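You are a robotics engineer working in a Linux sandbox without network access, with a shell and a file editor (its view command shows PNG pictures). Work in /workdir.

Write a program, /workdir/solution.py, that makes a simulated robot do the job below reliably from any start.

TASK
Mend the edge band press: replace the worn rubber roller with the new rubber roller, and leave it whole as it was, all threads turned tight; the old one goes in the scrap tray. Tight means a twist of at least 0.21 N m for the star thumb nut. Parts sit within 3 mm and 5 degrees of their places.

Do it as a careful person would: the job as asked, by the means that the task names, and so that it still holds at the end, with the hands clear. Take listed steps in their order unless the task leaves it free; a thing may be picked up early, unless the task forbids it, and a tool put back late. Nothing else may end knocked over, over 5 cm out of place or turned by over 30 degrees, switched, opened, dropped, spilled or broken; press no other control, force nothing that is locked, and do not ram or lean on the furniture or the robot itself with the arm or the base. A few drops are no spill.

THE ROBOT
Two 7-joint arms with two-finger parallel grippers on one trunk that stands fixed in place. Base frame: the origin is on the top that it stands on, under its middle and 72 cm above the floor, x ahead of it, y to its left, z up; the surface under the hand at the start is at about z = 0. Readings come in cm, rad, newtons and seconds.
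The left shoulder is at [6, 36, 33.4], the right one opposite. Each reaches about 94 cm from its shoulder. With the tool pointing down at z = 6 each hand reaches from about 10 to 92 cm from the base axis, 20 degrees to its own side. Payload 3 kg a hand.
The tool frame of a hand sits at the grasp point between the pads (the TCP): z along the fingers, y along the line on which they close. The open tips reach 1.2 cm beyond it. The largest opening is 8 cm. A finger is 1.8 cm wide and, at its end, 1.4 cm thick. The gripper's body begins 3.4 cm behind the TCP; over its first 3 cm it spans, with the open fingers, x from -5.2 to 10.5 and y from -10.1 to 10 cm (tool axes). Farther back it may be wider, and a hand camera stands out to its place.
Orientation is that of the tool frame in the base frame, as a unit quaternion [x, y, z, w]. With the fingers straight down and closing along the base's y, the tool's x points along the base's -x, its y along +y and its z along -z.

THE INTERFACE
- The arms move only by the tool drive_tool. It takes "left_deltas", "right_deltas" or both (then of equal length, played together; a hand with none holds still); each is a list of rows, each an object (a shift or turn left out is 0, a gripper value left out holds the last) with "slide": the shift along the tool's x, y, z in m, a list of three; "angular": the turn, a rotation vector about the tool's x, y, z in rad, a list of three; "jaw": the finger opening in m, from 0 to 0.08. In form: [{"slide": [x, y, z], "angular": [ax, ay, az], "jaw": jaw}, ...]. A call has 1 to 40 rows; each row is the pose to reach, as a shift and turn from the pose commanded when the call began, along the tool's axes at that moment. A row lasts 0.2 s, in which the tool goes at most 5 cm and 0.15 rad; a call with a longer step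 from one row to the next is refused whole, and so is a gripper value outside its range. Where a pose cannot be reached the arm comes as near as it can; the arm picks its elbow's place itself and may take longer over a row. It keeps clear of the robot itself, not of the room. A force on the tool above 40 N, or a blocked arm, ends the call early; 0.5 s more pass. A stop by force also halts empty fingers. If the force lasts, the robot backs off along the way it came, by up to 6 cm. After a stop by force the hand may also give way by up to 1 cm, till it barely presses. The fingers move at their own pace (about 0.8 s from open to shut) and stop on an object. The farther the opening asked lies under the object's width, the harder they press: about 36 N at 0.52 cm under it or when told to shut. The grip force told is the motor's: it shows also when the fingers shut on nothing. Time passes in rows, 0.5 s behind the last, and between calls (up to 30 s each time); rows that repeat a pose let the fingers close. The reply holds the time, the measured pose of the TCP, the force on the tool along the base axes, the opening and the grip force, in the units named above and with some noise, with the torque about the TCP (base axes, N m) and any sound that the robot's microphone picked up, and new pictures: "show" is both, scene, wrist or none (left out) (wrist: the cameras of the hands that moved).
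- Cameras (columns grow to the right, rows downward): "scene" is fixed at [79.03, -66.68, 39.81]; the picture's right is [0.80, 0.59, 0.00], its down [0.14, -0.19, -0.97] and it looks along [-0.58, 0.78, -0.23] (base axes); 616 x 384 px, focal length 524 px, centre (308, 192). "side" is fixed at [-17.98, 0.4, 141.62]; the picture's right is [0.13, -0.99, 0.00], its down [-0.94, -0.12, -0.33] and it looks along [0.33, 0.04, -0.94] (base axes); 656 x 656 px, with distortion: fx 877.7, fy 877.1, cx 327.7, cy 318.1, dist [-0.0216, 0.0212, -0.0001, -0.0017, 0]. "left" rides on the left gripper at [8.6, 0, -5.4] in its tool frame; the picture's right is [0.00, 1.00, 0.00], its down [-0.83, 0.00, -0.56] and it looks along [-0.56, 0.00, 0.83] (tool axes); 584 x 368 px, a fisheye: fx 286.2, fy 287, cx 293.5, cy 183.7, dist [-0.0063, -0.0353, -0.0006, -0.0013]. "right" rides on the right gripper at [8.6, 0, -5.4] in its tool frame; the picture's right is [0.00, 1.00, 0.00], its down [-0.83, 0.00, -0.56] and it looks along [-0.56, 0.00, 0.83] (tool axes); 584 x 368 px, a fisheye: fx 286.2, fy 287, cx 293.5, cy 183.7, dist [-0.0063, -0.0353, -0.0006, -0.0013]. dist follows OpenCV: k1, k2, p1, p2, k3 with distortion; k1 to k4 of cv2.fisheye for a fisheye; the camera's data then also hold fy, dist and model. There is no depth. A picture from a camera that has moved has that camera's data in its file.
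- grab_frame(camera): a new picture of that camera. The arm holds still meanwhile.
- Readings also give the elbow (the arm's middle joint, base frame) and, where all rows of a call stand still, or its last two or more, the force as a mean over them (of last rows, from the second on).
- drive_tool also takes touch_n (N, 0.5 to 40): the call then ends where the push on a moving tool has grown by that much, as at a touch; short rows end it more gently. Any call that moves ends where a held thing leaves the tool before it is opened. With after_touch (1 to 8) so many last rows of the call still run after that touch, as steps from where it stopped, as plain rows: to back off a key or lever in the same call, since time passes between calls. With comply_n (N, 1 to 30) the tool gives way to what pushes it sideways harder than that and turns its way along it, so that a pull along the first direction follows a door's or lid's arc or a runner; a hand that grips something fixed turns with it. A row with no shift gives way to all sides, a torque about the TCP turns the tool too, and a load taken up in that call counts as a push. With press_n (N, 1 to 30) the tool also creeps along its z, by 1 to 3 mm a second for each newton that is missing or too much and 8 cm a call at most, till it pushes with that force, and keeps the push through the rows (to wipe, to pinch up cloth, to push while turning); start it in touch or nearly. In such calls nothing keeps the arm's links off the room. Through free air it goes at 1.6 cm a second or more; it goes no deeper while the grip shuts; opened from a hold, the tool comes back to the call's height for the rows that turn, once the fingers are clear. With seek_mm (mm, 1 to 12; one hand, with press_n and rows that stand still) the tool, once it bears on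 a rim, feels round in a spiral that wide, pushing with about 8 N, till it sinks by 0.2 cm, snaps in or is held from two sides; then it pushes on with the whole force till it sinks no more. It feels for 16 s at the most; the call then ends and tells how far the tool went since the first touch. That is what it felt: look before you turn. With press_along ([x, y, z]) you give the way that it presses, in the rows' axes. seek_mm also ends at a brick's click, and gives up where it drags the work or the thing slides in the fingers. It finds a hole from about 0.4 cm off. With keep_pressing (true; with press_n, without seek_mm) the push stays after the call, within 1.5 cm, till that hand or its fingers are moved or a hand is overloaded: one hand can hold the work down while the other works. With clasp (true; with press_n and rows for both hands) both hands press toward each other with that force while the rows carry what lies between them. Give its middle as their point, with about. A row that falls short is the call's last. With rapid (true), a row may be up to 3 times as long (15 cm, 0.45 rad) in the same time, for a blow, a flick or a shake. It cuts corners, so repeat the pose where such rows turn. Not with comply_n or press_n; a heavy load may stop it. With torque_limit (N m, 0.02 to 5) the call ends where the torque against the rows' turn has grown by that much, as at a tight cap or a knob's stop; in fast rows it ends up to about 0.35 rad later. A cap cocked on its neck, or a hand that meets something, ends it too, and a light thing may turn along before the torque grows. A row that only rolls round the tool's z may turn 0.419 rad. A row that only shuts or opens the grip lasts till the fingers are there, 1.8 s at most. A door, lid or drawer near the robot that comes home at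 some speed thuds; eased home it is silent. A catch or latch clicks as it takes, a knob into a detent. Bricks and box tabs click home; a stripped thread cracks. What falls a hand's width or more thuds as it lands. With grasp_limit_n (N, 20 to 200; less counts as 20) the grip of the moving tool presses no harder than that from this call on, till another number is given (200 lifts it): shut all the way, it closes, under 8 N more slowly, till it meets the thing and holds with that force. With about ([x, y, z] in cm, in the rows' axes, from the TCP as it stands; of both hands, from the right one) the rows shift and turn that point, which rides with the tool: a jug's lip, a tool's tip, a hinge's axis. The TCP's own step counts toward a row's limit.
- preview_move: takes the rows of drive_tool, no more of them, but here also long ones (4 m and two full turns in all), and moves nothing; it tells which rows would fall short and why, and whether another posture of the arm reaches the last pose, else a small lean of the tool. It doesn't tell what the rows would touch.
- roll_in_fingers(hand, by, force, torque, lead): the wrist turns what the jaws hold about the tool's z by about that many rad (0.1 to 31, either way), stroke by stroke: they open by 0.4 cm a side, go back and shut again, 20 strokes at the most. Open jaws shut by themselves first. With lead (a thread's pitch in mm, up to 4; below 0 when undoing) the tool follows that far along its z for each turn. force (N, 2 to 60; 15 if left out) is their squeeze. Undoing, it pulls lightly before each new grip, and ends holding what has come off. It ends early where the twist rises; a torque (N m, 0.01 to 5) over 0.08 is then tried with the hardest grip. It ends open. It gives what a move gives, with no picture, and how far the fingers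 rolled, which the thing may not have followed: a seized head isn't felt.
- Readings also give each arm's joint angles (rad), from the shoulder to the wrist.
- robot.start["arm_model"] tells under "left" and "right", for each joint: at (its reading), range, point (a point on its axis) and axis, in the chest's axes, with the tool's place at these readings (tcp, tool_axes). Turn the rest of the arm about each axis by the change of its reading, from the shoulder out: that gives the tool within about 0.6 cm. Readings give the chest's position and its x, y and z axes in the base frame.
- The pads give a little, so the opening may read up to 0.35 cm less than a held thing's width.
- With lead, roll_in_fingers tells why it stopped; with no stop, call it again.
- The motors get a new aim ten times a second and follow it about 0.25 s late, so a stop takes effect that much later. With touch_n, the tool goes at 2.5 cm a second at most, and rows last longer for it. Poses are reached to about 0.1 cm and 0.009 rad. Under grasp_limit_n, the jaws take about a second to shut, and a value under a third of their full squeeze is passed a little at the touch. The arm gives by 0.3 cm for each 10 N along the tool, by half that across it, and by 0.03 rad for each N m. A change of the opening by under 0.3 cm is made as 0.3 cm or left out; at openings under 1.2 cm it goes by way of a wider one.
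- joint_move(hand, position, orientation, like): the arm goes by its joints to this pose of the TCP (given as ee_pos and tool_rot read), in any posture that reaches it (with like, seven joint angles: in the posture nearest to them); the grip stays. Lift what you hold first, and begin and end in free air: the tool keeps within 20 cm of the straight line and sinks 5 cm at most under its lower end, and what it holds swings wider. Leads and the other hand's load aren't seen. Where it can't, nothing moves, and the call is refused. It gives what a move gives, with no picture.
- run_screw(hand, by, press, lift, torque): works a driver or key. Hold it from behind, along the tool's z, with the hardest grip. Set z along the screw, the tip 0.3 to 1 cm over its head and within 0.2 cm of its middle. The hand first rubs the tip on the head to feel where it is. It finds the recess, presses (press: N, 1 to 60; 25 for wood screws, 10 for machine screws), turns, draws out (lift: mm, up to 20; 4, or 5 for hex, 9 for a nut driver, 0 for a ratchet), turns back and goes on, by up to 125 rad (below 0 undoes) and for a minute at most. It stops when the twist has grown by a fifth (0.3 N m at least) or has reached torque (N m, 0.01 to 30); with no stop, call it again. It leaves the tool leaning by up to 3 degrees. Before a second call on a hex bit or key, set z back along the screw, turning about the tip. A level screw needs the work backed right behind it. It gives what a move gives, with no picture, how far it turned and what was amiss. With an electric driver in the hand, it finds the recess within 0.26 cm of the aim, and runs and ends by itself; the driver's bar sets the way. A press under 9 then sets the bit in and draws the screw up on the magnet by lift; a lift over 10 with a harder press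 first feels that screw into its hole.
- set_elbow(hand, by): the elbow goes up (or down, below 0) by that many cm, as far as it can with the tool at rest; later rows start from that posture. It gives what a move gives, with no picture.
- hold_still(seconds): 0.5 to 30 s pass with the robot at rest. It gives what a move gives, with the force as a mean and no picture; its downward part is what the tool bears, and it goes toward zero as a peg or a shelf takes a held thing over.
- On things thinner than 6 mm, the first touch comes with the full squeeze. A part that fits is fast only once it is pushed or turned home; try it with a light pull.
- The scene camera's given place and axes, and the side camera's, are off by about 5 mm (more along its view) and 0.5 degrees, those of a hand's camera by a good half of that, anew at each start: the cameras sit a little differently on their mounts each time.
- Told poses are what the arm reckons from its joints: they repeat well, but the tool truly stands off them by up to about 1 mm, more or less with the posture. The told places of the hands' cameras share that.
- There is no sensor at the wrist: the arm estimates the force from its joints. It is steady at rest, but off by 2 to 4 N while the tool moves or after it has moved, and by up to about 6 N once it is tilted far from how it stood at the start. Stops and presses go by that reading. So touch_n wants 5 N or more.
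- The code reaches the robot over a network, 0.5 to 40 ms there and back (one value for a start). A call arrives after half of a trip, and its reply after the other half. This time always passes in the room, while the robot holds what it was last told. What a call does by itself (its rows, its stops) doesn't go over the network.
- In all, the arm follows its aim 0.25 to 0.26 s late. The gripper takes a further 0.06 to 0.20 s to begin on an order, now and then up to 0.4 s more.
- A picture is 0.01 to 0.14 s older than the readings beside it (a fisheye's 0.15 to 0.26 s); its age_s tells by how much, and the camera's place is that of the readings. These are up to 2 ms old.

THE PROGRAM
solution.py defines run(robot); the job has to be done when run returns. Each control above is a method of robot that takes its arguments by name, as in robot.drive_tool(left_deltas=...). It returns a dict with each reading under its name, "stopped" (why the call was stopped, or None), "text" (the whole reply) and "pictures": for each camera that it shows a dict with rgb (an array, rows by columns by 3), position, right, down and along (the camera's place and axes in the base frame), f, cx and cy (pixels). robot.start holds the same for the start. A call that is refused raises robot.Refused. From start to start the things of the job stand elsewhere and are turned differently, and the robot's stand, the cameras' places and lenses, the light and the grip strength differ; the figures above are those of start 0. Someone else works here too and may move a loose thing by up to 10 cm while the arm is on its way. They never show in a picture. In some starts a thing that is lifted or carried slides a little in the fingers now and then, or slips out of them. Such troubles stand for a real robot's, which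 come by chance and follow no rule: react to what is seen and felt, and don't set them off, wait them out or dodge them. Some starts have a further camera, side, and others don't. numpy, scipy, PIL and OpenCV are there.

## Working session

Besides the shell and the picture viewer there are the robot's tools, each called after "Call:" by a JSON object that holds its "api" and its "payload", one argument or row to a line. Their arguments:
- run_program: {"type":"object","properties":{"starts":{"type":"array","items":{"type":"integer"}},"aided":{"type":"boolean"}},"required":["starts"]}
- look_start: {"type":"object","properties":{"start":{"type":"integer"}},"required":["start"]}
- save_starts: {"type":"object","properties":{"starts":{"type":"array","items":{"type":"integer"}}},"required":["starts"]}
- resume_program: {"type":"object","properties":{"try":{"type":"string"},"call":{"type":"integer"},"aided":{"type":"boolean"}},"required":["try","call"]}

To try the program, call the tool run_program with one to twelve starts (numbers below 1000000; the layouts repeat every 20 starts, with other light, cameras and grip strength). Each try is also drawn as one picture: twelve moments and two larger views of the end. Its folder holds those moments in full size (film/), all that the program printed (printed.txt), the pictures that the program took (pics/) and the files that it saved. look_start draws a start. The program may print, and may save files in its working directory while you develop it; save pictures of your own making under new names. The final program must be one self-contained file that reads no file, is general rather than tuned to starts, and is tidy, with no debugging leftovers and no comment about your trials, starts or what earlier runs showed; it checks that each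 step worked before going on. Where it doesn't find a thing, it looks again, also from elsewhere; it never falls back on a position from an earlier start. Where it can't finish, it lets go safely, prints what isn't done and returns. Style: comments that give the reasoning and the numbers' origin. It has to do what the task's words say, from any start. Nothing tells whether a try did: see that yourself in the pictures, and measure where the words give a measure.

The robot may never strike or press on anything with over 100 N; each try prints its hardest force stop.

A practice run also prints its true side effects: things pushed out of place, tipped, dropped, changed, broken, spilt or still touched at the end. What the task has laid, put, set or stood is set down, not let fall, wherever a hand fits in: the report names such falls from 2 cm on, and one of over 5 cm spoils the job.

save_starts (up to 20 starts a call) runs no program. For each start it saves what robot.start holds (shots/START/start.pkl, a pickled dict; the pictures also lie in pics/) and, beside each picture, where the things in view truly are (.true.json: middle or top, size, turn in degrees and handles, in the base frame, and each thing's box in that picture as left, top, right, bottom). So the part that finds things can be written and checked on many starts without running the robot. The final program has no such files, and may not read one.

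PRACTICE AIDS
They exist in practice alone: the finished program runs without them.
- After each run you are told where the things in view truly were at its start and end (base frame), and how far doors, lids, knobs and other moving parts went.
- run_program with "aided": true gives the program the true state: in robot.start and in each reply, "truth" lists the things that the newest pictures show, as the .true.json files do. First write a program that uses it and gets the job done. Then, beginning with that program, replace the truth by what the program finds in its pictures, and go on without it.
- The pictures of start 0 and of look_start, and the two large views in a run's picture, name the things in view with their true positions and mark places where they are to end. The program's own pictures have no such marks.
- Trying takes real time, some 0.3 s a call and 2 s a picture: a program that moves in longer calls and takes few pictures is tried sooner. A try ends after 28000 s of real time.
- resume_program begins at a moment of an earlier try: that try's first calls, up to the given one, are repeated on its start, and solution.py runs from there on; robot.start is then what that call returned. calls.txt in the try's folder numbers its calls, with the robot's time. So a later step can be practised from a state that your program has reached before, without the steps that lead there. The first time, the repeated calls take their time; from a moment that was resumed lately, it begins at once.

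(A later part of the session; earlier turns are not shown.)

Call:
{"api": "run_program", "payload": {
  "starts": [2,3,4,8,9,10,11,12,13,14,15,16],
  "aided": true
}}

```text
start 2: the program ran to its end; ended at 136 s after 107 calls; force stops 1, the hardest at 40 N; side effects: none; picture: runs/007_start2/film.png
truly, at the start (base frame, cm): steel roller middle [27.9, 18.0, 6.8], turned -90.0 degrees; steel roller middle [27.9, 8.0, 6.8], turned -90.0 degrees; new rubber roller middle [19.8, -5.6, 3.8], turned -106.0 degrees; brass collar middle [27.9, 13.0, 8.8], turned -90.0 degrees; roller yoke middle [27.9, 13.0, 9.8], turned -90.0 degrees; spacer sleeve middle [27.9, 22.8, 11.1], turned -90.0 degrees; spacer sleeve middle [27.9, 3.2, 11.1], turned -90.0 degrees; finger guard middle [27.9, 13.0, 12.3], turned -90.0 degrees; star thumb nut middle [27.9, 22.8, 13.6], turned -90.0 degrees; star thumb nut middle [27.9, 3.2, 13.6], turned -90.0 degrees; worn rubber roller middle [27.9, 13.0, 6.2], turned -90.0 degrees; scrap top [28.9, -19.0, 2.2], turned -90.0 degrees; hinge leaflet middle [64.4, -9.5, 13.3], turned -90.0 degrees; lid middle [81.0, 11.0, 23.6], turned 70.0 degrees; white spirit bottle middle [81.0, 11.0, 12.2], turned 70.0 degrees; press leaflet middle [64.4, 35.5, 13.3], turned -90.0 degrees
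truly, at the end (base frame, cm): steel roller middle [27.9, 18.0, 6.8], turned -90.0 degrees; steel roller middle [27.9, 8.0, 6.8], turned -90.0 degrees; new rubber roller middle [44.0, 10.0, 3.8], turned -105.0 degrees; brass collar middle [27.9, 13.0, 8.8], turned -90.0 degrees; roller yoke middle [27.9, 13.0, 9.8], turned -90.0 degrees; spacer sleeve middle [27.9, 3.2, 11.1], turned -90.0 degrees; finger guard middle [27.9, 13.0, 12.3], turned -90.0 degrees; star thumb nut middle [27.9, 22.8, 13.6], turned -90.0 degrees; star thumb nut middle [27.9, 3.2, 13.6], turned -90.0 degrees; worn rubber roller middle [27.9, 13.0, 6.2], turned -90.0 degrees; scrap top [28.9, -19.0, 2.2], turned -90.0 degrees; press job board middle [36.9, 13.0, 1.9], turned -90.0 degrees; press base middle [27.4, 13.0, 7.8], turned -90.0 degrees; hinge leaflet middle [64.4, -9.5, 13.3], turned -90.0 degrees; press leaflet middle [64.4, 35.5, 13.3], turned -90.0 degrees; scrap tray middle [28.9, -19.0, 3.6], turned -90.0 degrees

start 3: the program ran to its end; ended at 146 s after 114 calls; force stops 1, the hardest at 40 N; side effects: none; picture: runs/007_start3/film.png
truly, at the start (base frame, cm): steel roller middle [22.9, 23.0, 6.8], turned -90.0 degrees; steel roller middle [22.9, 13.0, 6.8], turned -90.0 degrees; new rubber roller middle [22.9, -3.7, 3.8], turned 96.0 degrees; brass collar middle [22.9, 18.0, 8.8], turned -90.0 degrees; roller yoke middle [22.9, 18.0, 9.8], turned -90.0 degrees; spacer sleeve middle [22.9, 27.8, 11.1], turned -90.0 degrees; spacer sleeve middle [22.9, 8.2, 11.1], turned -90.0 degrees; finger guard middle [22.9, 18.0, 12.3], turned -90.0 degrees; star thumb nut middle [22.9, 27.8, 13.6], turned -90.0 degrees; star thumb nut middle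 [22.9, 8.2, 13.6], turned -90.0 degrees; worn rubber roller middle [22.9, 18.0, 6.2], turned -90.0 degrees; scrap top [23.9, -14.0, 2.2], turned -90.0 degrees; hinge leaflet middle [59.4, -4.5, 13.3], turned -90.0 degrees; press leaflet middle [59.4, 40.5, 13.3], turned -90.0 degrees; lid middle [76.0, 16.0, 23.6], turned 70.0 degrees; white spirit bottle middle [76.0, 16.0, 12.2], turned 70.0 degrees
truly, at the end (base frame, cm): steel roller middle [22.9, 23.0, 6.8], turned -90.0 degrees; steel roller middle [22.9, 13.0, 6.8], turned -90.0 degrees; new rubber roller middle [38.9, 15.0, 3.8], turned 96.0 degrees; brass collar middle [22.9, 18.0, 8.8], turned -90.0 degrees; roller yoke middle [22.9, 18.0, 9.8], turned -90.0 degrees; spacer sleeve middle [22.9, 27.8, 11.1], turned -90.0 degrees; spacer sleeve middle [22.9, 8.2, 11.1], turned -90.0 degrees; finger guard middle [22.9, 18.0, 12.3], turned -90.0 degrees; star thumb nut middle [22.9, 27.8, 13.6], turned -90.0 degrees; star thumb nut middle [22.9, 8.2, 13.6], turned -90.0 degrees; worn rubber roller middle [22.9, 18.0, 6.2], turned -90.0 degrees; scrap top [23.9, -14.0, 2.2], turned -90.0 degrees; press job board middle [31.9, 18.0, 1.9], turned -90.0 degrees; press base middle [22.4, 18.0, 7.8], turned -90.0 degrees; hinge leaflet middle [59.4, -4.5, 13.3], turned -90.0 degrees; press leaflet middle [59.4, 40.5, 13.3], turned -90.0 degrees

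start 4: the program ran to its end; ended at 146 s after 114 calls; force stops 2, the hardest at 40 N; side effects: none; picture: runs/007_start4/film.png
truly, at the start (base frame, cm): steel roller middle [27.9, 13.0, 6.8], turned -90.0 degrees; steel roller middle [27.9, 3.0, 6.8], turned -90.0 degrees; new rubber roller middle [32.5, -12.5, 3.8], turned -171.0 degrees; brass collar middle [27.9, 8.0, 8.8], turned -90.0 degrees; roller yoke middle [27.9, 8.0, 9.8], turned -90.0 degrees; finger guard middle [27.9, 8.0, 12.3], turned -90.0 degrees; star thumb nut middle [27.9, 17.8, 13.6], turned -90.0 degrees; star thumb nut middle [27.9, -1.8, 13.6], turned -90.0 degrees; worn rubber roller middle [27.9, 8.0, 6.2], turned -90.0 degrees; scrap top [28.9, -24.0, 2.2], turned -90.0 degrees; press leaflet middle [64.4, 30.5, 13.3], turned -90.0 degrees; hinge leaflet middle [64.4, -14.5, 13.3], turned -90.0 degrees; lid middle [81.0, 6.0, 23.6], turned 70.0 degrees; white spirit bottle middle [81.0, 6.0, 12.2], turned 70.0 degrees; press job board middle [36.9, 8.0, 1.9], turned -90.0 degrees
truly, at the end (base frame, cm): steel roller middle [27.9, 13.0, 6.8], turned -90.0 degrees; steel roller middle [27.9, 3.0, 6.8], turned -90.0 degrees; new rubber roller middle [44.0, 5.0, 3.8], turned -170.0 degrees; brass collar middle [27.9, 8.0, 8.8], turned -90.0 degrees; roller yoke middle [27.9, 8.0, 9.8], turned -90.0 degrees; finger guard middle [27.9, 8.0, 12.3], turned -90.0 degrees; star thumb nut middle [27.9, 17.8, 13.6], turned -90.0 degrees; star thumb nut middle [27.9, -1.8, 13.6], turned -90.0 degrees; worn rubber roller middle [27.9, 8.0, 6.2], turned -90.0 degrees; scrap top [28.9, -24.0, 2.2], turned -90.0 degrees; press job board middle [36.9, 8.0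, 1.9], turned -90.0 degrees; press base middle [27.4, 8.0, 7.8], turned -90.0 degrees; hinge leaflet middle [64.4, -14.5, 13.3], turned -90.0 degrees; press leaflet middle [64.4, 30.5, 13.3], turned -90.0 degrees; scrap tray middle [28.9, -24.0, 3.6], turned -90.0 degrees; white spirit bottle middle [81.0, 6.0, 12.2], turned 70.0 degrees

start 8: the program ran to its end; ended at 148 s after 114 calls; force stops 3, the hardest at 40 N; side effects: none; picture: runs/007_start8/film.png
truly, at the start (base frame, cm): steel roller middle [27.9, 18.0, 6.8], turned -90.0 degrees; steel roller middle [27.9, 8.0, 6.8], turned -90.0 degrees; new rubber roller middle [26.1, -8.3, 3.8], turned -45.0 degrees; brass collar middle [27.9, 13.0, 8.8], turned -90.0 degrees; roller yoke middle [27.9, 13.0, 9.8], turned -90.0 degrees; spacer sleeve middle [27.9, 22.8, 11.1], turned -90.0 degrees; spacer sleeve middle [27.9, 3.2, 11.1], turned -90.0 degrees; finger guard middle [27.9, 13.0, 12.3], turned -90.0 degrees; star thumb nut middle [27.9, 22.8, 13.6], turned -90.0 degrees; star thumb nut middle [27.9, 3.2, 13.6], turned -90.0 degrees; worn rubber roller middle [27.9, 13.0, 6.2], turned -90.0 degrees; scrap top [28.9, -19.0, 2.2], turned -90.0 degrees; press leaflet middle [64.4, 35.5, 13.3], turned -90.0 degrees; hinge leaflet middle [64.4, -9.5, 13.3], turned -90.0 degrees; lid middle [81.0, 11.0, 23.6], turned 70.0 degrees; press job board middle [36.9, 13.0, 1.9], turned -90.0 degrees
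truly, at the end (base frame, cm): steel roller middle [27.9, 18.0, 6.8], turned -90.0 degrees; steel roller middle [27.9, 8.0, 6.8], turned -90.0 degrees; new rubber roller middle [43.9, 9.9, 3.8], turned -45.0 degrees; brass collar middle [27.9, 13.0, 8.8], turned -90.0 degrees; roller yoke middle [27.9, 13.0, 9.8], turned -90.0 degrees; spacer sleeve middle [27.9, 22.8, 11.1], turned -90.0 degrees; spacer sleeve middle [27.9, 3.2, 11.1], turned -90.0 degrees; finger guard middle [27.9, 13.0, 12.3], turned -90.0 degrees; star thumb nut middle [27.9, 22.8, 13.6], turned -90.0 degrees; star thumb nut middle [27.9, 3.2, 13.6], turned -90.0 degrees; worn rubber roller middle [27.9, 13.0, 6.2], turned -90.0 degrees; scrap top [28.9, -19.0, 2.2], turned -90.0 degrees; press job board middle [36.9, 13.0, 1.9], turned -90.0 degrees; press base middle [27.4, 13.0, 7.8], turned -90.0 degrees; hinge leaflet middle [64.4, -9.5, 13.3], turned -90.0 degrees; press leaflet middle [64.4, 35.5, 13.3], turned -90.0 degrees

start 9: the program ran to its end; ended at 146 s after 114 calls; force stops 0; side effects: none; picture: runs/007_start9/film.png
truly, at the start (base frame, cm): steel roller middle [22.9, 23.0, 6.8], turned -90.0 degrees; steel roller middle [22.9, 13.0, 6.8], turned -90.0 degrees; new rubber roller middle [27.5, -2.9, 3.8], turned -19.0 degrees; brass collar middle [22.9, 18.0, 8.8], turned -90.0 degrees; roller yoke middle [22.9, 18.0, 9.8], turned -90.0 degrees; spacer sleeve middle [22.9, 27.8, 11.1], turned -90.0 degrees; spacer sleeve middle [22.9, 8.2, 11.1], turned -90.0 degrees; finger guard middle [22.9, 18.0, 12.3], turned -90.0 degrees; star thumb nut middle [22.9, 27.8, 13.6], turned -90.0 degrees; star thumb nut middle [22.9, 8.2, 13.6],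 turned -90.0 degrees; worn rubber roller middle [22.9, 18.0, 6.2], turned -90.0 degrees; scrap top [23.9, -14.0, 2.2], turned -90.0 degrees; lid middle [76.0, 16.0, 23.6], turned 70.0 degrees; hinge leaflet middle [59.4, -4.5, 13.3], turned -90.0 degrees; white spirit bottle middle [76.0, 16.0, 12.2], turned 70.0 degrees; press leaflet middle [59.4, 40.5, 13.3], turned -90.0 degrees
truly, at the end (base frame, cm): steel roller middle [22.9, 23.0, 6.8], turned -90.0 degrees; steel roller middle [22.9, 13.0, 6.8], turned -90.0 degrees; new rubber roller middle [38.9, 15.0, 3.8], turned -17.0 degrees; brass collar middle [22.9, 18.0, 8.8], turned -90.0 degrees; roller yoke middle [22.9, 18.0, 9.8], turned -90.0 degrees; spacer sleeve middle [22.9, 8.2, 11.1], turned -90.0 degrees; finger guard middle [22.9, 18.0, 12.3], turned -90.0 degrees; star thumb nut middle [22.9, 27.8, 13.6], turned -90.0 degrees; star thumb nut middle [22.9, 8.2, 13.6], turned -90.0 degrees; worn rubber roller middle [22.9, 18.0, 6.2], turned -90.0 degrees; scrap top [23.9, -14.0, 2.2], turned -90.0 degrees; press job board middle [31.9, 18.0, 1.9], turned -90.0 degrees; press base middle [22.4, 18.0, 7.8], turned -90.0 degrees; hinge leaflet middle [59.4, -4.5, 13.3], turned -90.0 degrees; press leaflet middle [59.4, 40.5, 13.3], turned -90.0 degrees; scrap tray middle [23.9, -14.0, 3.6], turned -90.0 degrees

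start 10: the program ran to its end; ended at 135 s after 107 calls; force stops 2, the hardest at 40 N; side effects: none; picture: runs/007_start10/film.png
truly, at the start (base frame, cm): steel roller middle [27.9, 18.0, 6.8], turned -90.0 degrees; steel roller middle [27.9, 8.0, 6.8], turned -90.0 degrees; new rubber roller middle [22.8, -9.0, 3.8], turned -108.0 degrees; brass collar middle [27.9, 13.0, 8.8], turned -90.0 degrees; roller yoke middle [27.9, 13.0, 9.8], turned -90.0 degrees; finger guard middle [27.9, 13.0, 12.3], turned -90.0 degrees; star thumb nut middle [27.9, 22.8, 13.6], turned -90.0 degrees; star thumb nut middle [27.9, 3.2, 13.6], turned -90.0 degrees; worn rubber roller middle [27.9, 13.0, 6.2], turned -90.0 degrees; scrap top [28.9, -19.0, 2.2], turned -90.0 degrees; hinge leaflet middle [64.4, -9.5, 13.3], turned -90.0 degrees; press leaflet middle [64.4, 35.5, 13.3], turned -90.0 degrees; lid middle [81.0, 11.0, 23.6], turned 70.0 degrees; press job board middle [36.9, 13.0, 1.9], turned -90.0 degrees; scrap tray middle [28.9, -19.0, 3.6], turned -90.0 degrees; press base middle [27.4, 13.0, 7.8], turned -90.0 degrees
truly, at the end (base frame, cm): steel roller middle [27.9, 18.0, 6.8], turned -90.0 degrees; steel roller middle [27.9, 8.0, 6.8], turned -90.0 degrees; new rubber roller middle [43.8, 10.0, 3.8], turned -105.0 degrees; brass collar middle [27.9, 13.0, 8.8], turned -90.0 degrees; roller yoke middle [27.9, 13.0, 9.8], turned -90.0 degrees; finger guard middle [27.9, 13.0, 12.3], turned -90.0 degrees; star thumb nut middle [27.9, 22.8, 13.6], turned -90.0 degrees; star thumb nut middle [27.9, 3.2, 13.6], turned -90.0 degrees; worn rubber roller middle [27.9, 13.0, 6.2], turned -90.0 degrees; scrap top [28.9, -19.0,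 2.2], turned -90.0 degrees; press job board middle [36.9, 13.0, 1.9], turned -90.0 degrees; press base middle [27.4, 13.0, 7.8], turned -90.0 degrees; hinge leaflet middle [64.4, -9.5, 13.3], turned -90.0 degrees; press leaflet middle [64.4, 35.5, 13.3], turned -90.0 degrees; scrap tray middle [28.9, -19.0, 3.6], turned -90.0 degrees; white spirit bottle middle [81.0, 11.0, 12.2], turned 70.0 degrees

start 11: the program ran to its end; ended at 141 s after 110 calls; force stops 2, the hardest at 40 N; side effects: none; picture: runs/007_start11/film.png
truly, at the start (base frame, cm): steel roller middle [27.9, 18.0, 6.8], turned -90.0 degrees; steel roller middle [27.9, 8.0, 6.8], turned -90.0 degrees; new rubber roller middle [29.9, -4.7, 3.8], turned -95.0 degrees; brass collar middle [27.9, 13.0, 8.8], turned -90.0 degrees; roller yoke middle [27.9, 13.0, 9.8], turned -90.0 degrees; spacer sleeve middle [27.9, 22.8, 11.1], turned -90.0 degrees; spacer sleeve middle [27.9, 3.2, 11.1], turned -90.0 degrees; finger guard middle [27.9, 13.0, 12.3], turned -90.0 degrees; star thumb nut middle [27.9, 22.8, 13.6], turned -90.0 degrees; star thumb nut middle [27.9, 3.2, 13.6], turned -90.0 degrees; worn rubber roller middle [27.9, 13.0, 6.2], turned -90.0 degrees; scrap top [28.9, -19.0, 2.2], turned -90.0 degrees; press leaflet middle [64.4, 35.5, 13.3], turned -90.0 degrees; hinge leaflet middle [64.4, -9.5, 13.3], turned -90.0 degrees; lid middle [81.0, 11.0, 23.6], turned 70.0 degrees; press job board middle [36.9, 13.0, 1.9], turned -90.0 degrees
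truly, at the end (base frame, cm): steel roller middle [27.9, 18.0, 6.8], turned -90.0 degrees; steel roller middle [27.9, 8.0, 6.8], turned -90.0 degrees; new rubber roller middle [43.9, 9.9, 3.8], turned -105.0 degrees; brass collar middle [27.9, 13.0, 8.8], turned -90.0 degrees; roller yoke middle [27.9, 13.0, 9.8], turned -90.0 degrees; spacer sleeve middle [27.9, 3.2, 11.1], turned -90.0 degrees; finger guard middle [27.9, 13.0, 12.3], turned -90.0 degrees; star thumb nut middle [27.9, 22.8, 13.6], turned -90.0 degrees; star thumb nut middle [27.9, 3.2, 13.6], turned -90.0 degrees; worn rubber roller middle [27.9, 13.0, 6.2], turned -90.0 degrees; scrap top [28.9, -19.0, 2.2], turned -90.0 degrees; press job board middle [36.9, 13.0, 1.9], turned -90.0 degrees; press base middle [27.4, 13.0, 7.8], turned -90.0 degrees; hinge leaflet middle [64.4, -9.5, 13.3], turned -90.0 degrees; press leaflet middle [64.4, 35.5, 13.3], turned -90.0 degrees; scrap tray middle [28.9, -19.0, 3.6], turned -90.0 degrees

start 12: the program ran to its end; ended at 145 s after 114 calls; force stops 0; side effects: none; picture: runs/007_start12/film.png
truly, at the start (base frame, cm): steel roller middle [27.9, 18.0, 6.8], turned -90.0 degrees; steel roller middle [27.9, 8.0, 6.8], turned -90.0 degrees; new rubber roller middle [33.3, -4.7, 3.8], turned 143.0 degrees; roller yoke middle [27.9, 13.0, 9.8], turned -90.0 degrees; finger guard middle [27.9, 13.0, 12.3], turned -90.0 degrees; star thumb nut middle [27.9, 22.8, 13.6], turned -90.0 degrees; star thumb nut middle [27.9, 3.2, 13.6], turned -90.0 degrees; worn rubber roller middle [27.9, 13.0, 6.2], turned -90.0 degrees; scrap top [28.9, -19.0, 2.2], turned -90.0 degrees; press leaflet middle [64.4, 35.5, 13.3], turned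 -90.0 degrees; lid middle [81.0, 11.0, 23.6], turned 70.0 degrees; hinge leaflet middle [64.4, -9.5, 13.3], turned -90.0 degrees; white spirit bottle middle [81.0, 11.0, 12.2], turned 70.0 degrees; press job board middle [36.9, 13.0, 1.9], turned -90.0 degrees; press base middle [27.4, 13.0, 7.8], turned -90.0 degrees; rough pine batten middle [86.0, -23.2, 1.4], turned 90.0 degrees
truly, at the end (base frame, cm): steel roller middle [27.9, 18.0, 6.8], turned -90.0 degrees; steel roller middle [27.9, 8.0, 6.8], turned -90.0 degrees; new rubber roller middle [43.8, 10.0, 3.8], turned 142.0 degrees; brass collar middle [27.9, 13.0, 8.8], turned -90.0 degrees; roller yoke middle [27.9, 13.0, 9.8], turned -90.0 degrees; finger guard middle [27.9, 13.0, 12.3], turned -90.0 degrees; star thumb nut middle [27.9, 22.8, 13.6], turned -90.0 degrees; star thumb nut middle [27.9, 3.2, 13.6], turned -90.0 degrees; worn rubber roller middle [27.9, 13.0, 6.2], turned -90.0 degrees; scrap top [28.9, -19.0, 2.2], turned -90.0 degrees; press job board middle [36.9, 13.0, 1.9], turned -90.0 degrees; press base middle [27.4, 13.0, 7.8], turned -90.0 degrees; hinge leaflet middle [64.4, -9.5, 13.3], turned -90.0 degrees; press leaflet middle [64.4, 35.5, 13.3], turned -90.0 degrees; scrap tray middle [28.9, -19.0, 3.6], turned -90.0 degrees; white spirit bottle middle [81.0, 11.0, 12.2], turned 70.0 degrees

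start 13: the program ran to its end; ended at 148 s after 114 calls; force stops 0; side effects: none; picture: runs/007_start13/film.png
truly, at the start (base frame, cm): steel roller middle [27.9, 28.0, 6.8], turned -90.0 degrees; steel roller middle [27.9, 18.0, 6.8], turned -90.0 degrees; new rubber roller middle [37.1, 18.8, 3.8], turned -66.0 degrees; brass collar middle [27.9, 23.0, 8.8], turned -90.0 degrees; roller yoke middle [27.9, 23.0, 9.8], turned -90.0 degrees; spacer sleeve middle [27.9, 32.8, 11.1], turned -90.0 degrees; spacer sleeve middle [27.9, 13.2, 11.1], turned -90.0 degrees; finger guard middle [27.9, 23.0, 12.3], turned -90.0 degrees; star thumb nut middle [27.9, 32.8, 13.6], turned -90.0 degrees; star thumb nut middle [27.9, 13.2, 13.6], turned -90.0 degrees; worn rubber roller middle [27.9, 23.0, 6.2], turned -90.0 degrees; scrap top [28.9, -9.0, 2.2], turned -90.0 degrees; hinge leaflet middle [64.4, 0.5, 13.3], turned -90.0 degrees; press leaflet middle [64.4, 45.5, 13.3], turned -90.0 degrees; lid middle [81.0, 21.0, 23.6], turned 70.0 degrees; scrap tray middle [28.9, -9.0, 3.6], turned -90.0 degrees
truly, at the end (base frame, cm): steel roller middle [27.9, 28.0, 6.8], turned -90.0 degrees; steel roller middle [27.9, 18.0, 6.8], turned -90.0 degrees; new rubber roller middle [43.9, 20.0, 3.8], turned -67.0 degrees; brass collar middle [27.9, 23.0, 8.8], turned -90.0 degrees; roller yoke middle [27.9, 23.0, 9.8], turned -90.0 degrees; spacer sleeve middle [27.9, 13.2, 11.1], turned -90.0 degrees; finger guard middle [27.9, 23.0, 12.3], turned -90.0 degrees; star thumb nut middle [27.9, 32.8, 13.6], turned -90.0 degrees; star thumb nut middle [27.9, 13.2, 13.6], turned -90.0 degrees; worn rubber roller middle [27.9, 23.0, 6.2], turned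 -90.0 degrees; scrap top [28.9, -9.0, 2.2], turned -90.0 degrees; press job board middle [36.9, 23.0, 1.9], turned -90.0 degrees; press base middle [27.4, 23.0, 7.8], turned -90.0 degrees; hinge leaflet middle [64.4, 0.5, 13.3], turned -90.0 degrees; press leaflet middle [64.4, 45.5, 13.3], turned -90.0 degrees; scrap tray middle [28.9, -9.0, 3.6], turned -90.0 degrees

start 14: the program ran to its end; ended at 35 s after 27 calls; force stops 0; side effects: bp guard is still touched; picture: runs/007_start14/film.png
truly, at the start (base frame, cm): steel roller middle [27.9, 18.0, 6.8], turned -90.0 degrees; steel roller middle [27.9, 8.0, 6.8], turned -90.0 degrees; new rubber roller middle [28.2, -3.7, 3.8], turned -73.0 degrees; brass collar middle [27.9, 13.0, 8.8], turned -90.0 degrees; roller yoke middle [27.9, 13.0, 9.8], turned -90.0 degrees; spacer sleeve middle [27.9, 22.8, 11.1], turned -90.0 degrees; spacer sleeve middle [27.9, 3.2, 11.1], turned -90.0 degrees; finger guard middle [27.9, 13.0, 12.3], turned -90.0 degrees; star thumb nut middle [27.9, 22.8, 13.6], turned -90.0 degrees; star thumb nut middle [27.9, 3.2, 13.6], turned -90.0 degrees; worn rubber roller middle [27.9, 13.0, 6.2], turned -90.0 degrees; scrap top [28.9, -19.0, 2.2], turned -90.0 degrees; press leaflet middle [64.7, 37.4, 13.3], turned -90.0 degrees; hinge leaflet middle [64.4, -9.5, 13.3], turned -90.0 degrees; lid middle [81.0, 11.0, 23.6], turned 70.0 degrees; white spirit bottle middle [81.0, 11.0, 12.2], turned 70.0 degrees
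truly, at the end (base frame, cm): steel roller middle [27.9, 18.0, 6.8], turned -90.0 degrees; steel roller middle [27.9, 8.0, 6.8], turned -90.0 degrees; new rubber roller middle [28.2, -3.7, 3.8], turned -72.0 degrees; brass collar middle [27.9, 13.0, 8.8], turned -90.0 degrees; roller yoke middle [27.9, 13.0, 9.8], turned -90.0 degrees; spacer sleeve middle [27.9, 22.8, 11.1], turned -90.0 degrees; finger guard middle [27.9, 13.0, 12.3], turned -90.0 degrees; star thumb nut middle [27.9, 22.8, 13.6], turned -90.0 degrees; star thumb nut middle [27.9, 3.2, 13.6], turned -90.0 degrees; worn rubber roller middle [27.9, 13.0, 6.2], turned -90.0 degrees; scrap top [28.9, -19.0, 2.2], turned -90.0 degrees; scrap tray middle [28.9, -19.0, 3.6], turned -90.0 degrees; press base middle [27.4, 13.0, 7.8], turned -90.0 degrees; press job board middle [36.9, 13.0, 1.9], turned -90.0 degrees; hinge leaflet middle [64.4, -9.5, 13.3], turned -90.0 degrees

start 15: the program ran to its end; ended at 145 s after 114 calls; force stops 0; side effects: none; picture: runs/007_start15/film.png
truly, at the start (base frame, cm): steel roller middle [27.9, 18.0, 6.8], turned -90.0 degrees; steel roller middle [27.9, 8.0, 6.8], turned -90.0 degrees; new rubber roller middle [36.3, -3.7, 3.8], turned -101.0 degrees; brass collar middle [27.9, 13.0, 8.8], turned -90.0 degrees; roller yoke middle [27.9, 13.0, 9.8], turned -90.0 degrees; spacer sleeve middle [27.9, 22.8, 11.1], turned -90.0 degrees; finger guard middle [27.9, 13.0, 12.3], turned -90.0 degrees; star thumb nut middle [27.9, 22.8, 13.6], turned -90.0 degrees; star thumb nut middle [27.9, 3.2, 13.6], turned -90.0 degrees; worn rubber roller middle [27.9, 13.0, 6.2], turned -90.0 degrees; scrap top [28.9, -19.0, 2.2], turned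 -90.0 degrees; press leaflet middle [64.4, 35.5, 13.3], turned -90.0 degrees; lid middle [81.0, 11.0, 23.6], turned 70.0 degrees; hinge leaflet middle [64.4, -9.5, 13.3], turned -90.0 degrees; white spirit bottle middle [81.0, 11.0, 12.2], turned 70.0 degrees; press job board middle [36.9, 13.0, 1.9], turned -90.0 degrees
truly, at the end (base frame, cm): steel roller middle [27.9, 18.0, 6.8], turned -90.0 degrees; steel roller middle [27.9, 8.0, 6.8], turned -90.0 degrees; new rubber roller middle [43.9, 9.9, 3.8], turned -102.0 degrees; brass collar middle [27.9, 13.0, 8.8], turned -90.0 degrees; roller yoke middle [27.9, 13.0, 9.8], turned -90.0 degrees; spacer sleeve middle [27.9, 22.8, 11.1], turned -90.0 degrees; finger guard middle [27.9, 13.0, 12.3], turned -90.0 degrees; star thumb nut middle [27.9, 22.8, 13.6], turned -90.0 degrees; star thumb nut middle [27.9, 3.2, 13.6], turned -90.0 degrees; worn rubber roller middle [27.9, 13.0, 6.2], turned -90.0 degrees; scrap top [28.9, -19.0, 2.2], turned -90.0 degrees; press job board middle [36.9, 13.0, 1.9], turned -90.0 degrees; press base middle [27.4, 13.0, 7.8], turned -90.0 degrees; hinge leaflet middle [64.4, -9.5, 13.3], turned -90.0 degrees; press leaflet middle [64.4, 35.5, 13.3], turned -90.0 degrees; scrap tray middle [28.9, -19.0, 3.6], turned -90.0 degrees
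truly, parts that move: clamp screw turns from 0 (shut) to 1080 (open) degrees: 0 at the start, 0 to 0 on the way, 0 at the end

start 16: the program ran to its end; ended at 146 s after 114 calls; force stops 0; side effects: none; picture: runs/007_start16/film.png
truly, at the start (base frame, cm): steel roller middle [27.9, 18.0, 6.8], turned -90.0 degrees; steel roller middle [27.9, 8.0, 6.8], turned -90.0 degrees; new rubber roller middle [30.6, -5.4, 3.8], turned 41.0 degrees; brass collar middle [27.9, 13.0, 8.8], turned -90.0 degrees; roller yoke middle [27.9, 13.0, 9.8], turned -90.0 degrees; spacer sleeve middle [27.9, 22.8, 11.1], turned -90.0 degrees; spacer sleeve middle [27.9, 3.2, 11.1], turned -90.0 degrees; finger guard middle [27.9, 13.0, 12.3], turned -90.0 degrees; star thumb nut middle [27.9, 22.8, 13.6], turned -90.0 degrees; star thumb nut middle [27.9, 3.2, 13.6], turned -90.0 degrees; worn rubber roller middle [27.9, 13.0, 6.2], turned -90.0 degrees; scrap top [28.9, -19.0, 2.2], turned -90.0 degrees; hinge leaflet middle [64.4, -9.5, 13.3], turned -90.0 degrees; press leaflet middle [64.4, 35.5, 13.3], turned -90.0 degrees; lid middle [81.0, 11.0, 23.6], turned 70.0 degrees; rough pine batten middle [86.0, -23.2, 1.4], turned 90.0 degrees
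truly, at the end (base frame, cm): steel roller middle [27.9, 18.0, 6.8], turned -90.0 degrees; steel roller middle [27.9, 8.0, 6.8], turned -90.0 degrees; new rubber roller middle [43.9, 10.0, 3.8], turned 43.0 degrees; brass collar middle [27.9, 13.0, 8.8], turned -90.0 degrees; roller yoke middle [27.9, 13.0, 9.8], turned -90.0 degrees; spacer sleeve middle [27.9, 22.8, 11.1], turned -90.0 degrees; spacer sleeve middle [27.9, 3.2, 11.1], turned -90.0 degrees; finger guard middle [27.9, 13.0, 12.3], turned -90.0 degrees; star thumb nut middle [27.9, 22.8, 13.6], turned -90.0 degrees; star thumb nut middle [27.9, 3.2, 13.6], turned -90.0 degrees; worn rubber roller middle [27.9, 13.0, 6.2], turned -90.0 degrees; scrap top [28.9, -19.0, 2.2], turned -90.0 degrees; press job board middle [36.9, 13.0, 1.9], turned -90.0 degrees; press base middle [27.4, 13.0, 7.8], turned -90.0 degrees; hinge leaflet middle [64.4, -9.5, 13.3], turned -90.0 degrees; press leaflet middle [64.4, 35.5, 13.3], turned -90.0 degrees
```

```bash
cd /workdir; ls; ls dev runs; cat solution.py; cat dev/base1.py
```

```text
dev
pics
runs
shots
solution.py
start0
tools_truth.py
dev:
base0.py
base1.py
mont.py
pk.py
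v0.py

runs:
002_start2
003_start2
004_start1
004_start13
004_start2
004_start7
005_start2
006_start0
006_start4
006_start5
006_start8
007_start10
007_start11
007_start12
007_start13
007_start14
007_start15
007_start16
007_start2
007_start3
007_start4
007_start8
007_start9
import numpy as np, math, time, pickle
from scipy.spatial.transform import Rotation as Rot
LOG=open('log.txt','w')
def log(*a):
    print(*a,file=LOG,flush=True)
def down(yaw, tilt=0.0):
    R0=np.array([[-1,0,0],[0,1,0],[0,0,-1.]])
    return Rot.from_euler('z',yaw,degrees=True).as_matrix()@R0@Rot.from_euler('y',tilt,degrees=True).as_matrix()
class B:
    def __init__(s,robot):
        s.r=robot; s.last=robot.start; s.n=0; s.pics=[]
    def pose(s,h):
        return np.array(s.last[h+'_ee_pos'],float), Rot.from_quat(s.last[h+'_tool_rot']).as_matrix()
    def st(s,h,tag=''):
        r=s.last
        ex={k:v for k,v in r.items() if not k.startswith(('left','right','chest')) and k not in ('text','truth','pictures','time','stopped')}
        log(s.n,tag,r['time'],r[h+'_ee_pos'],'F',r[h+'_force'],'Tz',r[h+'_wrist_torque'][2],'gap',r[h+'_finger_gap'],r[h+'_finger_force'],'q7',r[h+'_joint angles'][6],r['stopped'] or '',ex or '')
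    def call(s,name,**k):
        s.n+=1
        s.last=getattr(s.r,name)(**k); return s.last
    def rows(s,h,p,R,step=4.0,ang=0.13,jaw=None,hold=1):
        p0,R0=s.pose(h)
        if R is None: R=R0
        d=R0.T@(np.array(p,float)-p0); rv=Rot.from_matrix(R0.T@R).as_rotvec()
        n=max(1,int(math.ceil(max(np.linalg.norm(d)/step,np.linalg.norm(rv)/ang))))
        rows=[]
        for i in list(range(1,n+1))+[n]*hold:
            r={'slide':list(map(float,d*i/n/100)),'angular':list(map(float,rv*i/n))}
            if jaw is not None: r['jaw']=jaw/100
            rows.append(r)
        return rows
    def move(s,h,p,R=None,step=4.0,ang=0.13,jaw=None,hold=1,**k):
        rows=s.rows(h,p,R,step,ang,jaw,hold)[:40]
        r=s.call('drive_tool',**{h+'_deltas':rows},**k)
        s.st(h,'to '+str(np.round(p,2)))
        return r
    def roll(s,h,a,pre=[],post=[],**k):
        n=int(math.ceil(abs(a)/0.41))
        rows=pre+[{'angular':[0,0,a*i/n]} for i in range(1,n+1)]
        rows+=[dict(rows[-1],**x) for x in post]
        s.call('drive_tool',**{h+'_deltas':rows},**k); s.st(h,'roll %.2f'%a)
    def toq7(s,h,q):
        s.roll(h,q-s.last[h+'_joint angles'][6])
    def yaw(s,h):
        R=s.pose(h)[1]; return math.degrees(math.atan2(-R[0,1],R[1,1]))
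    def jaw(s,h,w,**k):
        r=s.call('drive_tool',**{h+'_deltas':[{'jaw':w/100}]*2},**k)
        s.st(h,'jaw %.1f'%w)
        return r
    def pic(s,c,*names):
        s.n+=1
        r=s.r.grab_frame(camera=c)
        log(s.n,'pic',c,[(t['name'],t['centre'],t['yaw'],t['tilt']) for t in r.get('truth',[]) if 'centre' in t and any(n in t['name'] for n in names)])
        s.pics.append((s.n,c,r['pictures'][c],s.pose(c) if c in('left','right') else None,r.get('truth')))
        pickle.dump(s.pics,open('pics.pkl','wb'))
        return r
def get(r,name):
    return [t for t in r['truth'] if t['name']==name]
def run(robot):
    b=B(robot); h='right'
    T=robot.start
    X,Y=get(T,'finger guard')[0]['centre'][:2]
    b.move('left',[42,30,38],down(0,-20)); b.pic('left')
    b.move('left',[35,55,38],down(0))
    b.move(h,[42,-8,38],down(0,-20)); b.pic(h)
    b.move(h,[X+3,Y,24],down(0),hold=2); b.pic(h)
    b.move(h,[X,Y,18],down(0),hold=2); b.pic(h)
    b.roll(h,-math.pi/2,post=[{}]); b.pic(h)
    b.roll(h,-math.pi/2,post=[{}]); b.pic(h)
    b.roll(h,-math.pi/3,post=[{}]); b.pic(h)
    b.roll(h,math.pi*5/6,post=[{}])
    b.move(h,[X,Y,13],down(90),step=1.5,hold=2); b.pic(h)
    b.move(h,[X,Y,22],down(90))
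    b.move(h,[X,Y,22],down(0))
    c=get(T,'new rubber roller')[0]['centre']
    if np.hypot(c[0]-6,c[1]+36)<31:
        b.move(h,[35,-45,35],down(0)); h='left'
        b.move(h,[38,20,35],down(0))
    yaw=90 if h=='right' else -90
    if c[0]>X+7 and c[1]>Y-14: yaw=180 if h=='right' else -180
    elif abs(c[1]-Y)<22: yaw=90 if h=='right' else -90
    p,_=b.pose(h)
    b.move(h,p,down(yaw/2)); b.move(h,[c[0],c[1],22],down(yaw))
    c=get(b.pic(h,'new'),'new rubber roller')[0]['centre']
    b.move(h,[c[0],c[1],14],down(yaw),touch_n=20)
    c=get(b.pic(h,'new'),'new rubber roller')[0]['centre']
    b.move(h,[c[0],c[1],14],down(yaw),touch_n=20)
    spots=[[X+16,Y-22],[X+16,Y-3]]
    for k in range(8):
        b.move(h,[c[0],c[1],c[2]+1.3],None,touch_n=10)
        if b.last['stopped']: return
        b.jaw(h,3.5); r=b.pic(h,'new'); 
        if b.last[h+'_finger_gap']<3.7: return
        def rel(r):
            p,R=b.pose(h); t=get(r,'new rubber roller')[0]
            return np.round(R.T@(np.array(t['centre'])-p),2),t['tilt']
        a=rel(r)
        b.move(h,[c[0],c[1],13 if k==0 or k%2 else 8],None,step=1.5); r=b.pic(h); a2=rel(r)
        s=spots[k%2]
        if not b.last['stopped']:
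            b.move(h,[s[0],s[1],13 if k==0 or k%2 else 8],None,step=3)
        r=b.pic(h,'new')
        log('CARRY',k,a,a2,rel(r),b.last['stopped'])
        if b.last[h+'_finger_gap']<3.7:
            c=get(r,'new rubber roller')[0]
            log('CARRY dropped',c['centre'],c['tilt'])
            if c['tilt']>5: return
            c=c['centre']; b.move(h,[c[0],c[1],13],None,jaw=8); continue
        b.move(h,[s[0],s[1],4.5],None,touch_n=6)
        b.jaw(h,7); b.move(h,[s[0],s[1],11],None)
        c=get(b.pic(h,'new'),'new rubber roller')[0]['centre']
import numpy as np, math, time, pickle
from scipy.spatial.transform import Rotation as Rot
LOG=open('log.txt','w')
def log(*a):
    print(*a,file=LOG,flush=True)
def down(yaw, tilt=0.0):
    R0=np.array([[-1,0,0],[0,1,0],[0,0,-1.]])
    return Rot.from_euler('z',yaw,degrees=True).as_matrix()@R0@Rot.from_euler('y',tilt,degrees=True).as_matrix()
class B:
    def __init__(s,robot):
        s.r=robot; s.last=robot.start; s.n=0; s.pics=[]
    def pose(s,h):
        return np.array(s.last[h+'_ee_pos'],float), Rot.from_quat(s.last[h+'_tool_rot']).as_matrix()
    def st(s,h,tag=''):
        r=s.last
        ex={k:v for k,v in r.items() if not k.startswith(('left','right','chest')) and k not in ('text','truth','pictures','time','stopped')}
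        log(s.n,tag,r['time'],r[h+'_ee_pos'],'F',r[h+'_force'],'Tz',r[h+'_wrist_torque'][2],'gap',r[h+'_finger_gap'],r[h+'_finger_force'],'q7',r[h+'_joint angles'][6],r['stopped'] or '',ex or '')
    def call(s,name,**k):
        s.n+=1
        s.last=getattr(s.r,name)(**k); return s.last
    def rows(s,h,p,R,step=4.0,ang=0.13,jaw=None,hold=1):
        p0,R0=s.pose(h)
        if R is None: R=R0
        d=R0.T@(np.array(p,float)-p0); rv=Rot.from_matrix(R0.T@R).as_rotvec()
        n=max(1,int(math.ceil(max(np.linalg.norm(d)/step,np.linalg.norm(rv)/ang))))
        rows=[]
        for i in list(range(1,n+1))+[n]*hold:
            r={'slide':list(map(float,d*i/n/100)),'angular':list(map(float,rv*i/n))}
            if jaw is not None: r['jaw']=jaw/100
            rows.append(r)
        return rows
    def move(s,h,p,R=None,step=4.0,ang=0.13,jaw=None,hold=1,**k):
        rows=s.rows(h,p,R,step,ang,jaw,hold)[:40]
        r=s.call('drive_tool',**{h+'_deltas':rows},**k)
        s.st(h,'to '+str(np.round(p,2)))
        return r
    def roll(s,h,a,pre=[],post=[],**k):
        n=int(math.ceil(abs(a)/0.41))
        rows=pre+[{'angular':[0,0,a*i/n]} for i in range(1,n+1)]
        rows+=[dict(rows[-1],**x) for x in post]
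        s.call('drive_tool',**{h+'_deltas':rows},**k); s.st(h,'roll %.2f'%a)
    def toq7(s,h,q):
        s.roll(h,q-s.last[h+'_joint angles'][6])
    def yaw(s,h):
        R=s.pose(h)[1]; return math.degrees(math.atan2(-R[0,1],R[1,1]))
    def jaw(s,h,w,**k):
        r=s.call('drive_tool',**{h+'_deltas':[{'jaw':w/100}]*2},**k)
        s.st(h,'jaw %.1f'%w)
        return r
    def pic(s,c,*names):
        s.n+=1
        r=s.r.grab_frame(camera=c)
        log(s.n,'pic',c,[(t['name'],t['centre'],t['yaw'],t['tilt']) for t in r.get('truth',[]) if 'centre' in t and any(n in t['name'] for n in names)])
        s.pics.append((s.n,c,r['pictures'][c],s.pose(c) if c in('left','right') else None,r.get('truth')))
        pickle.dump(s.pics,open('pics.pkl','wb'))
        return r
```

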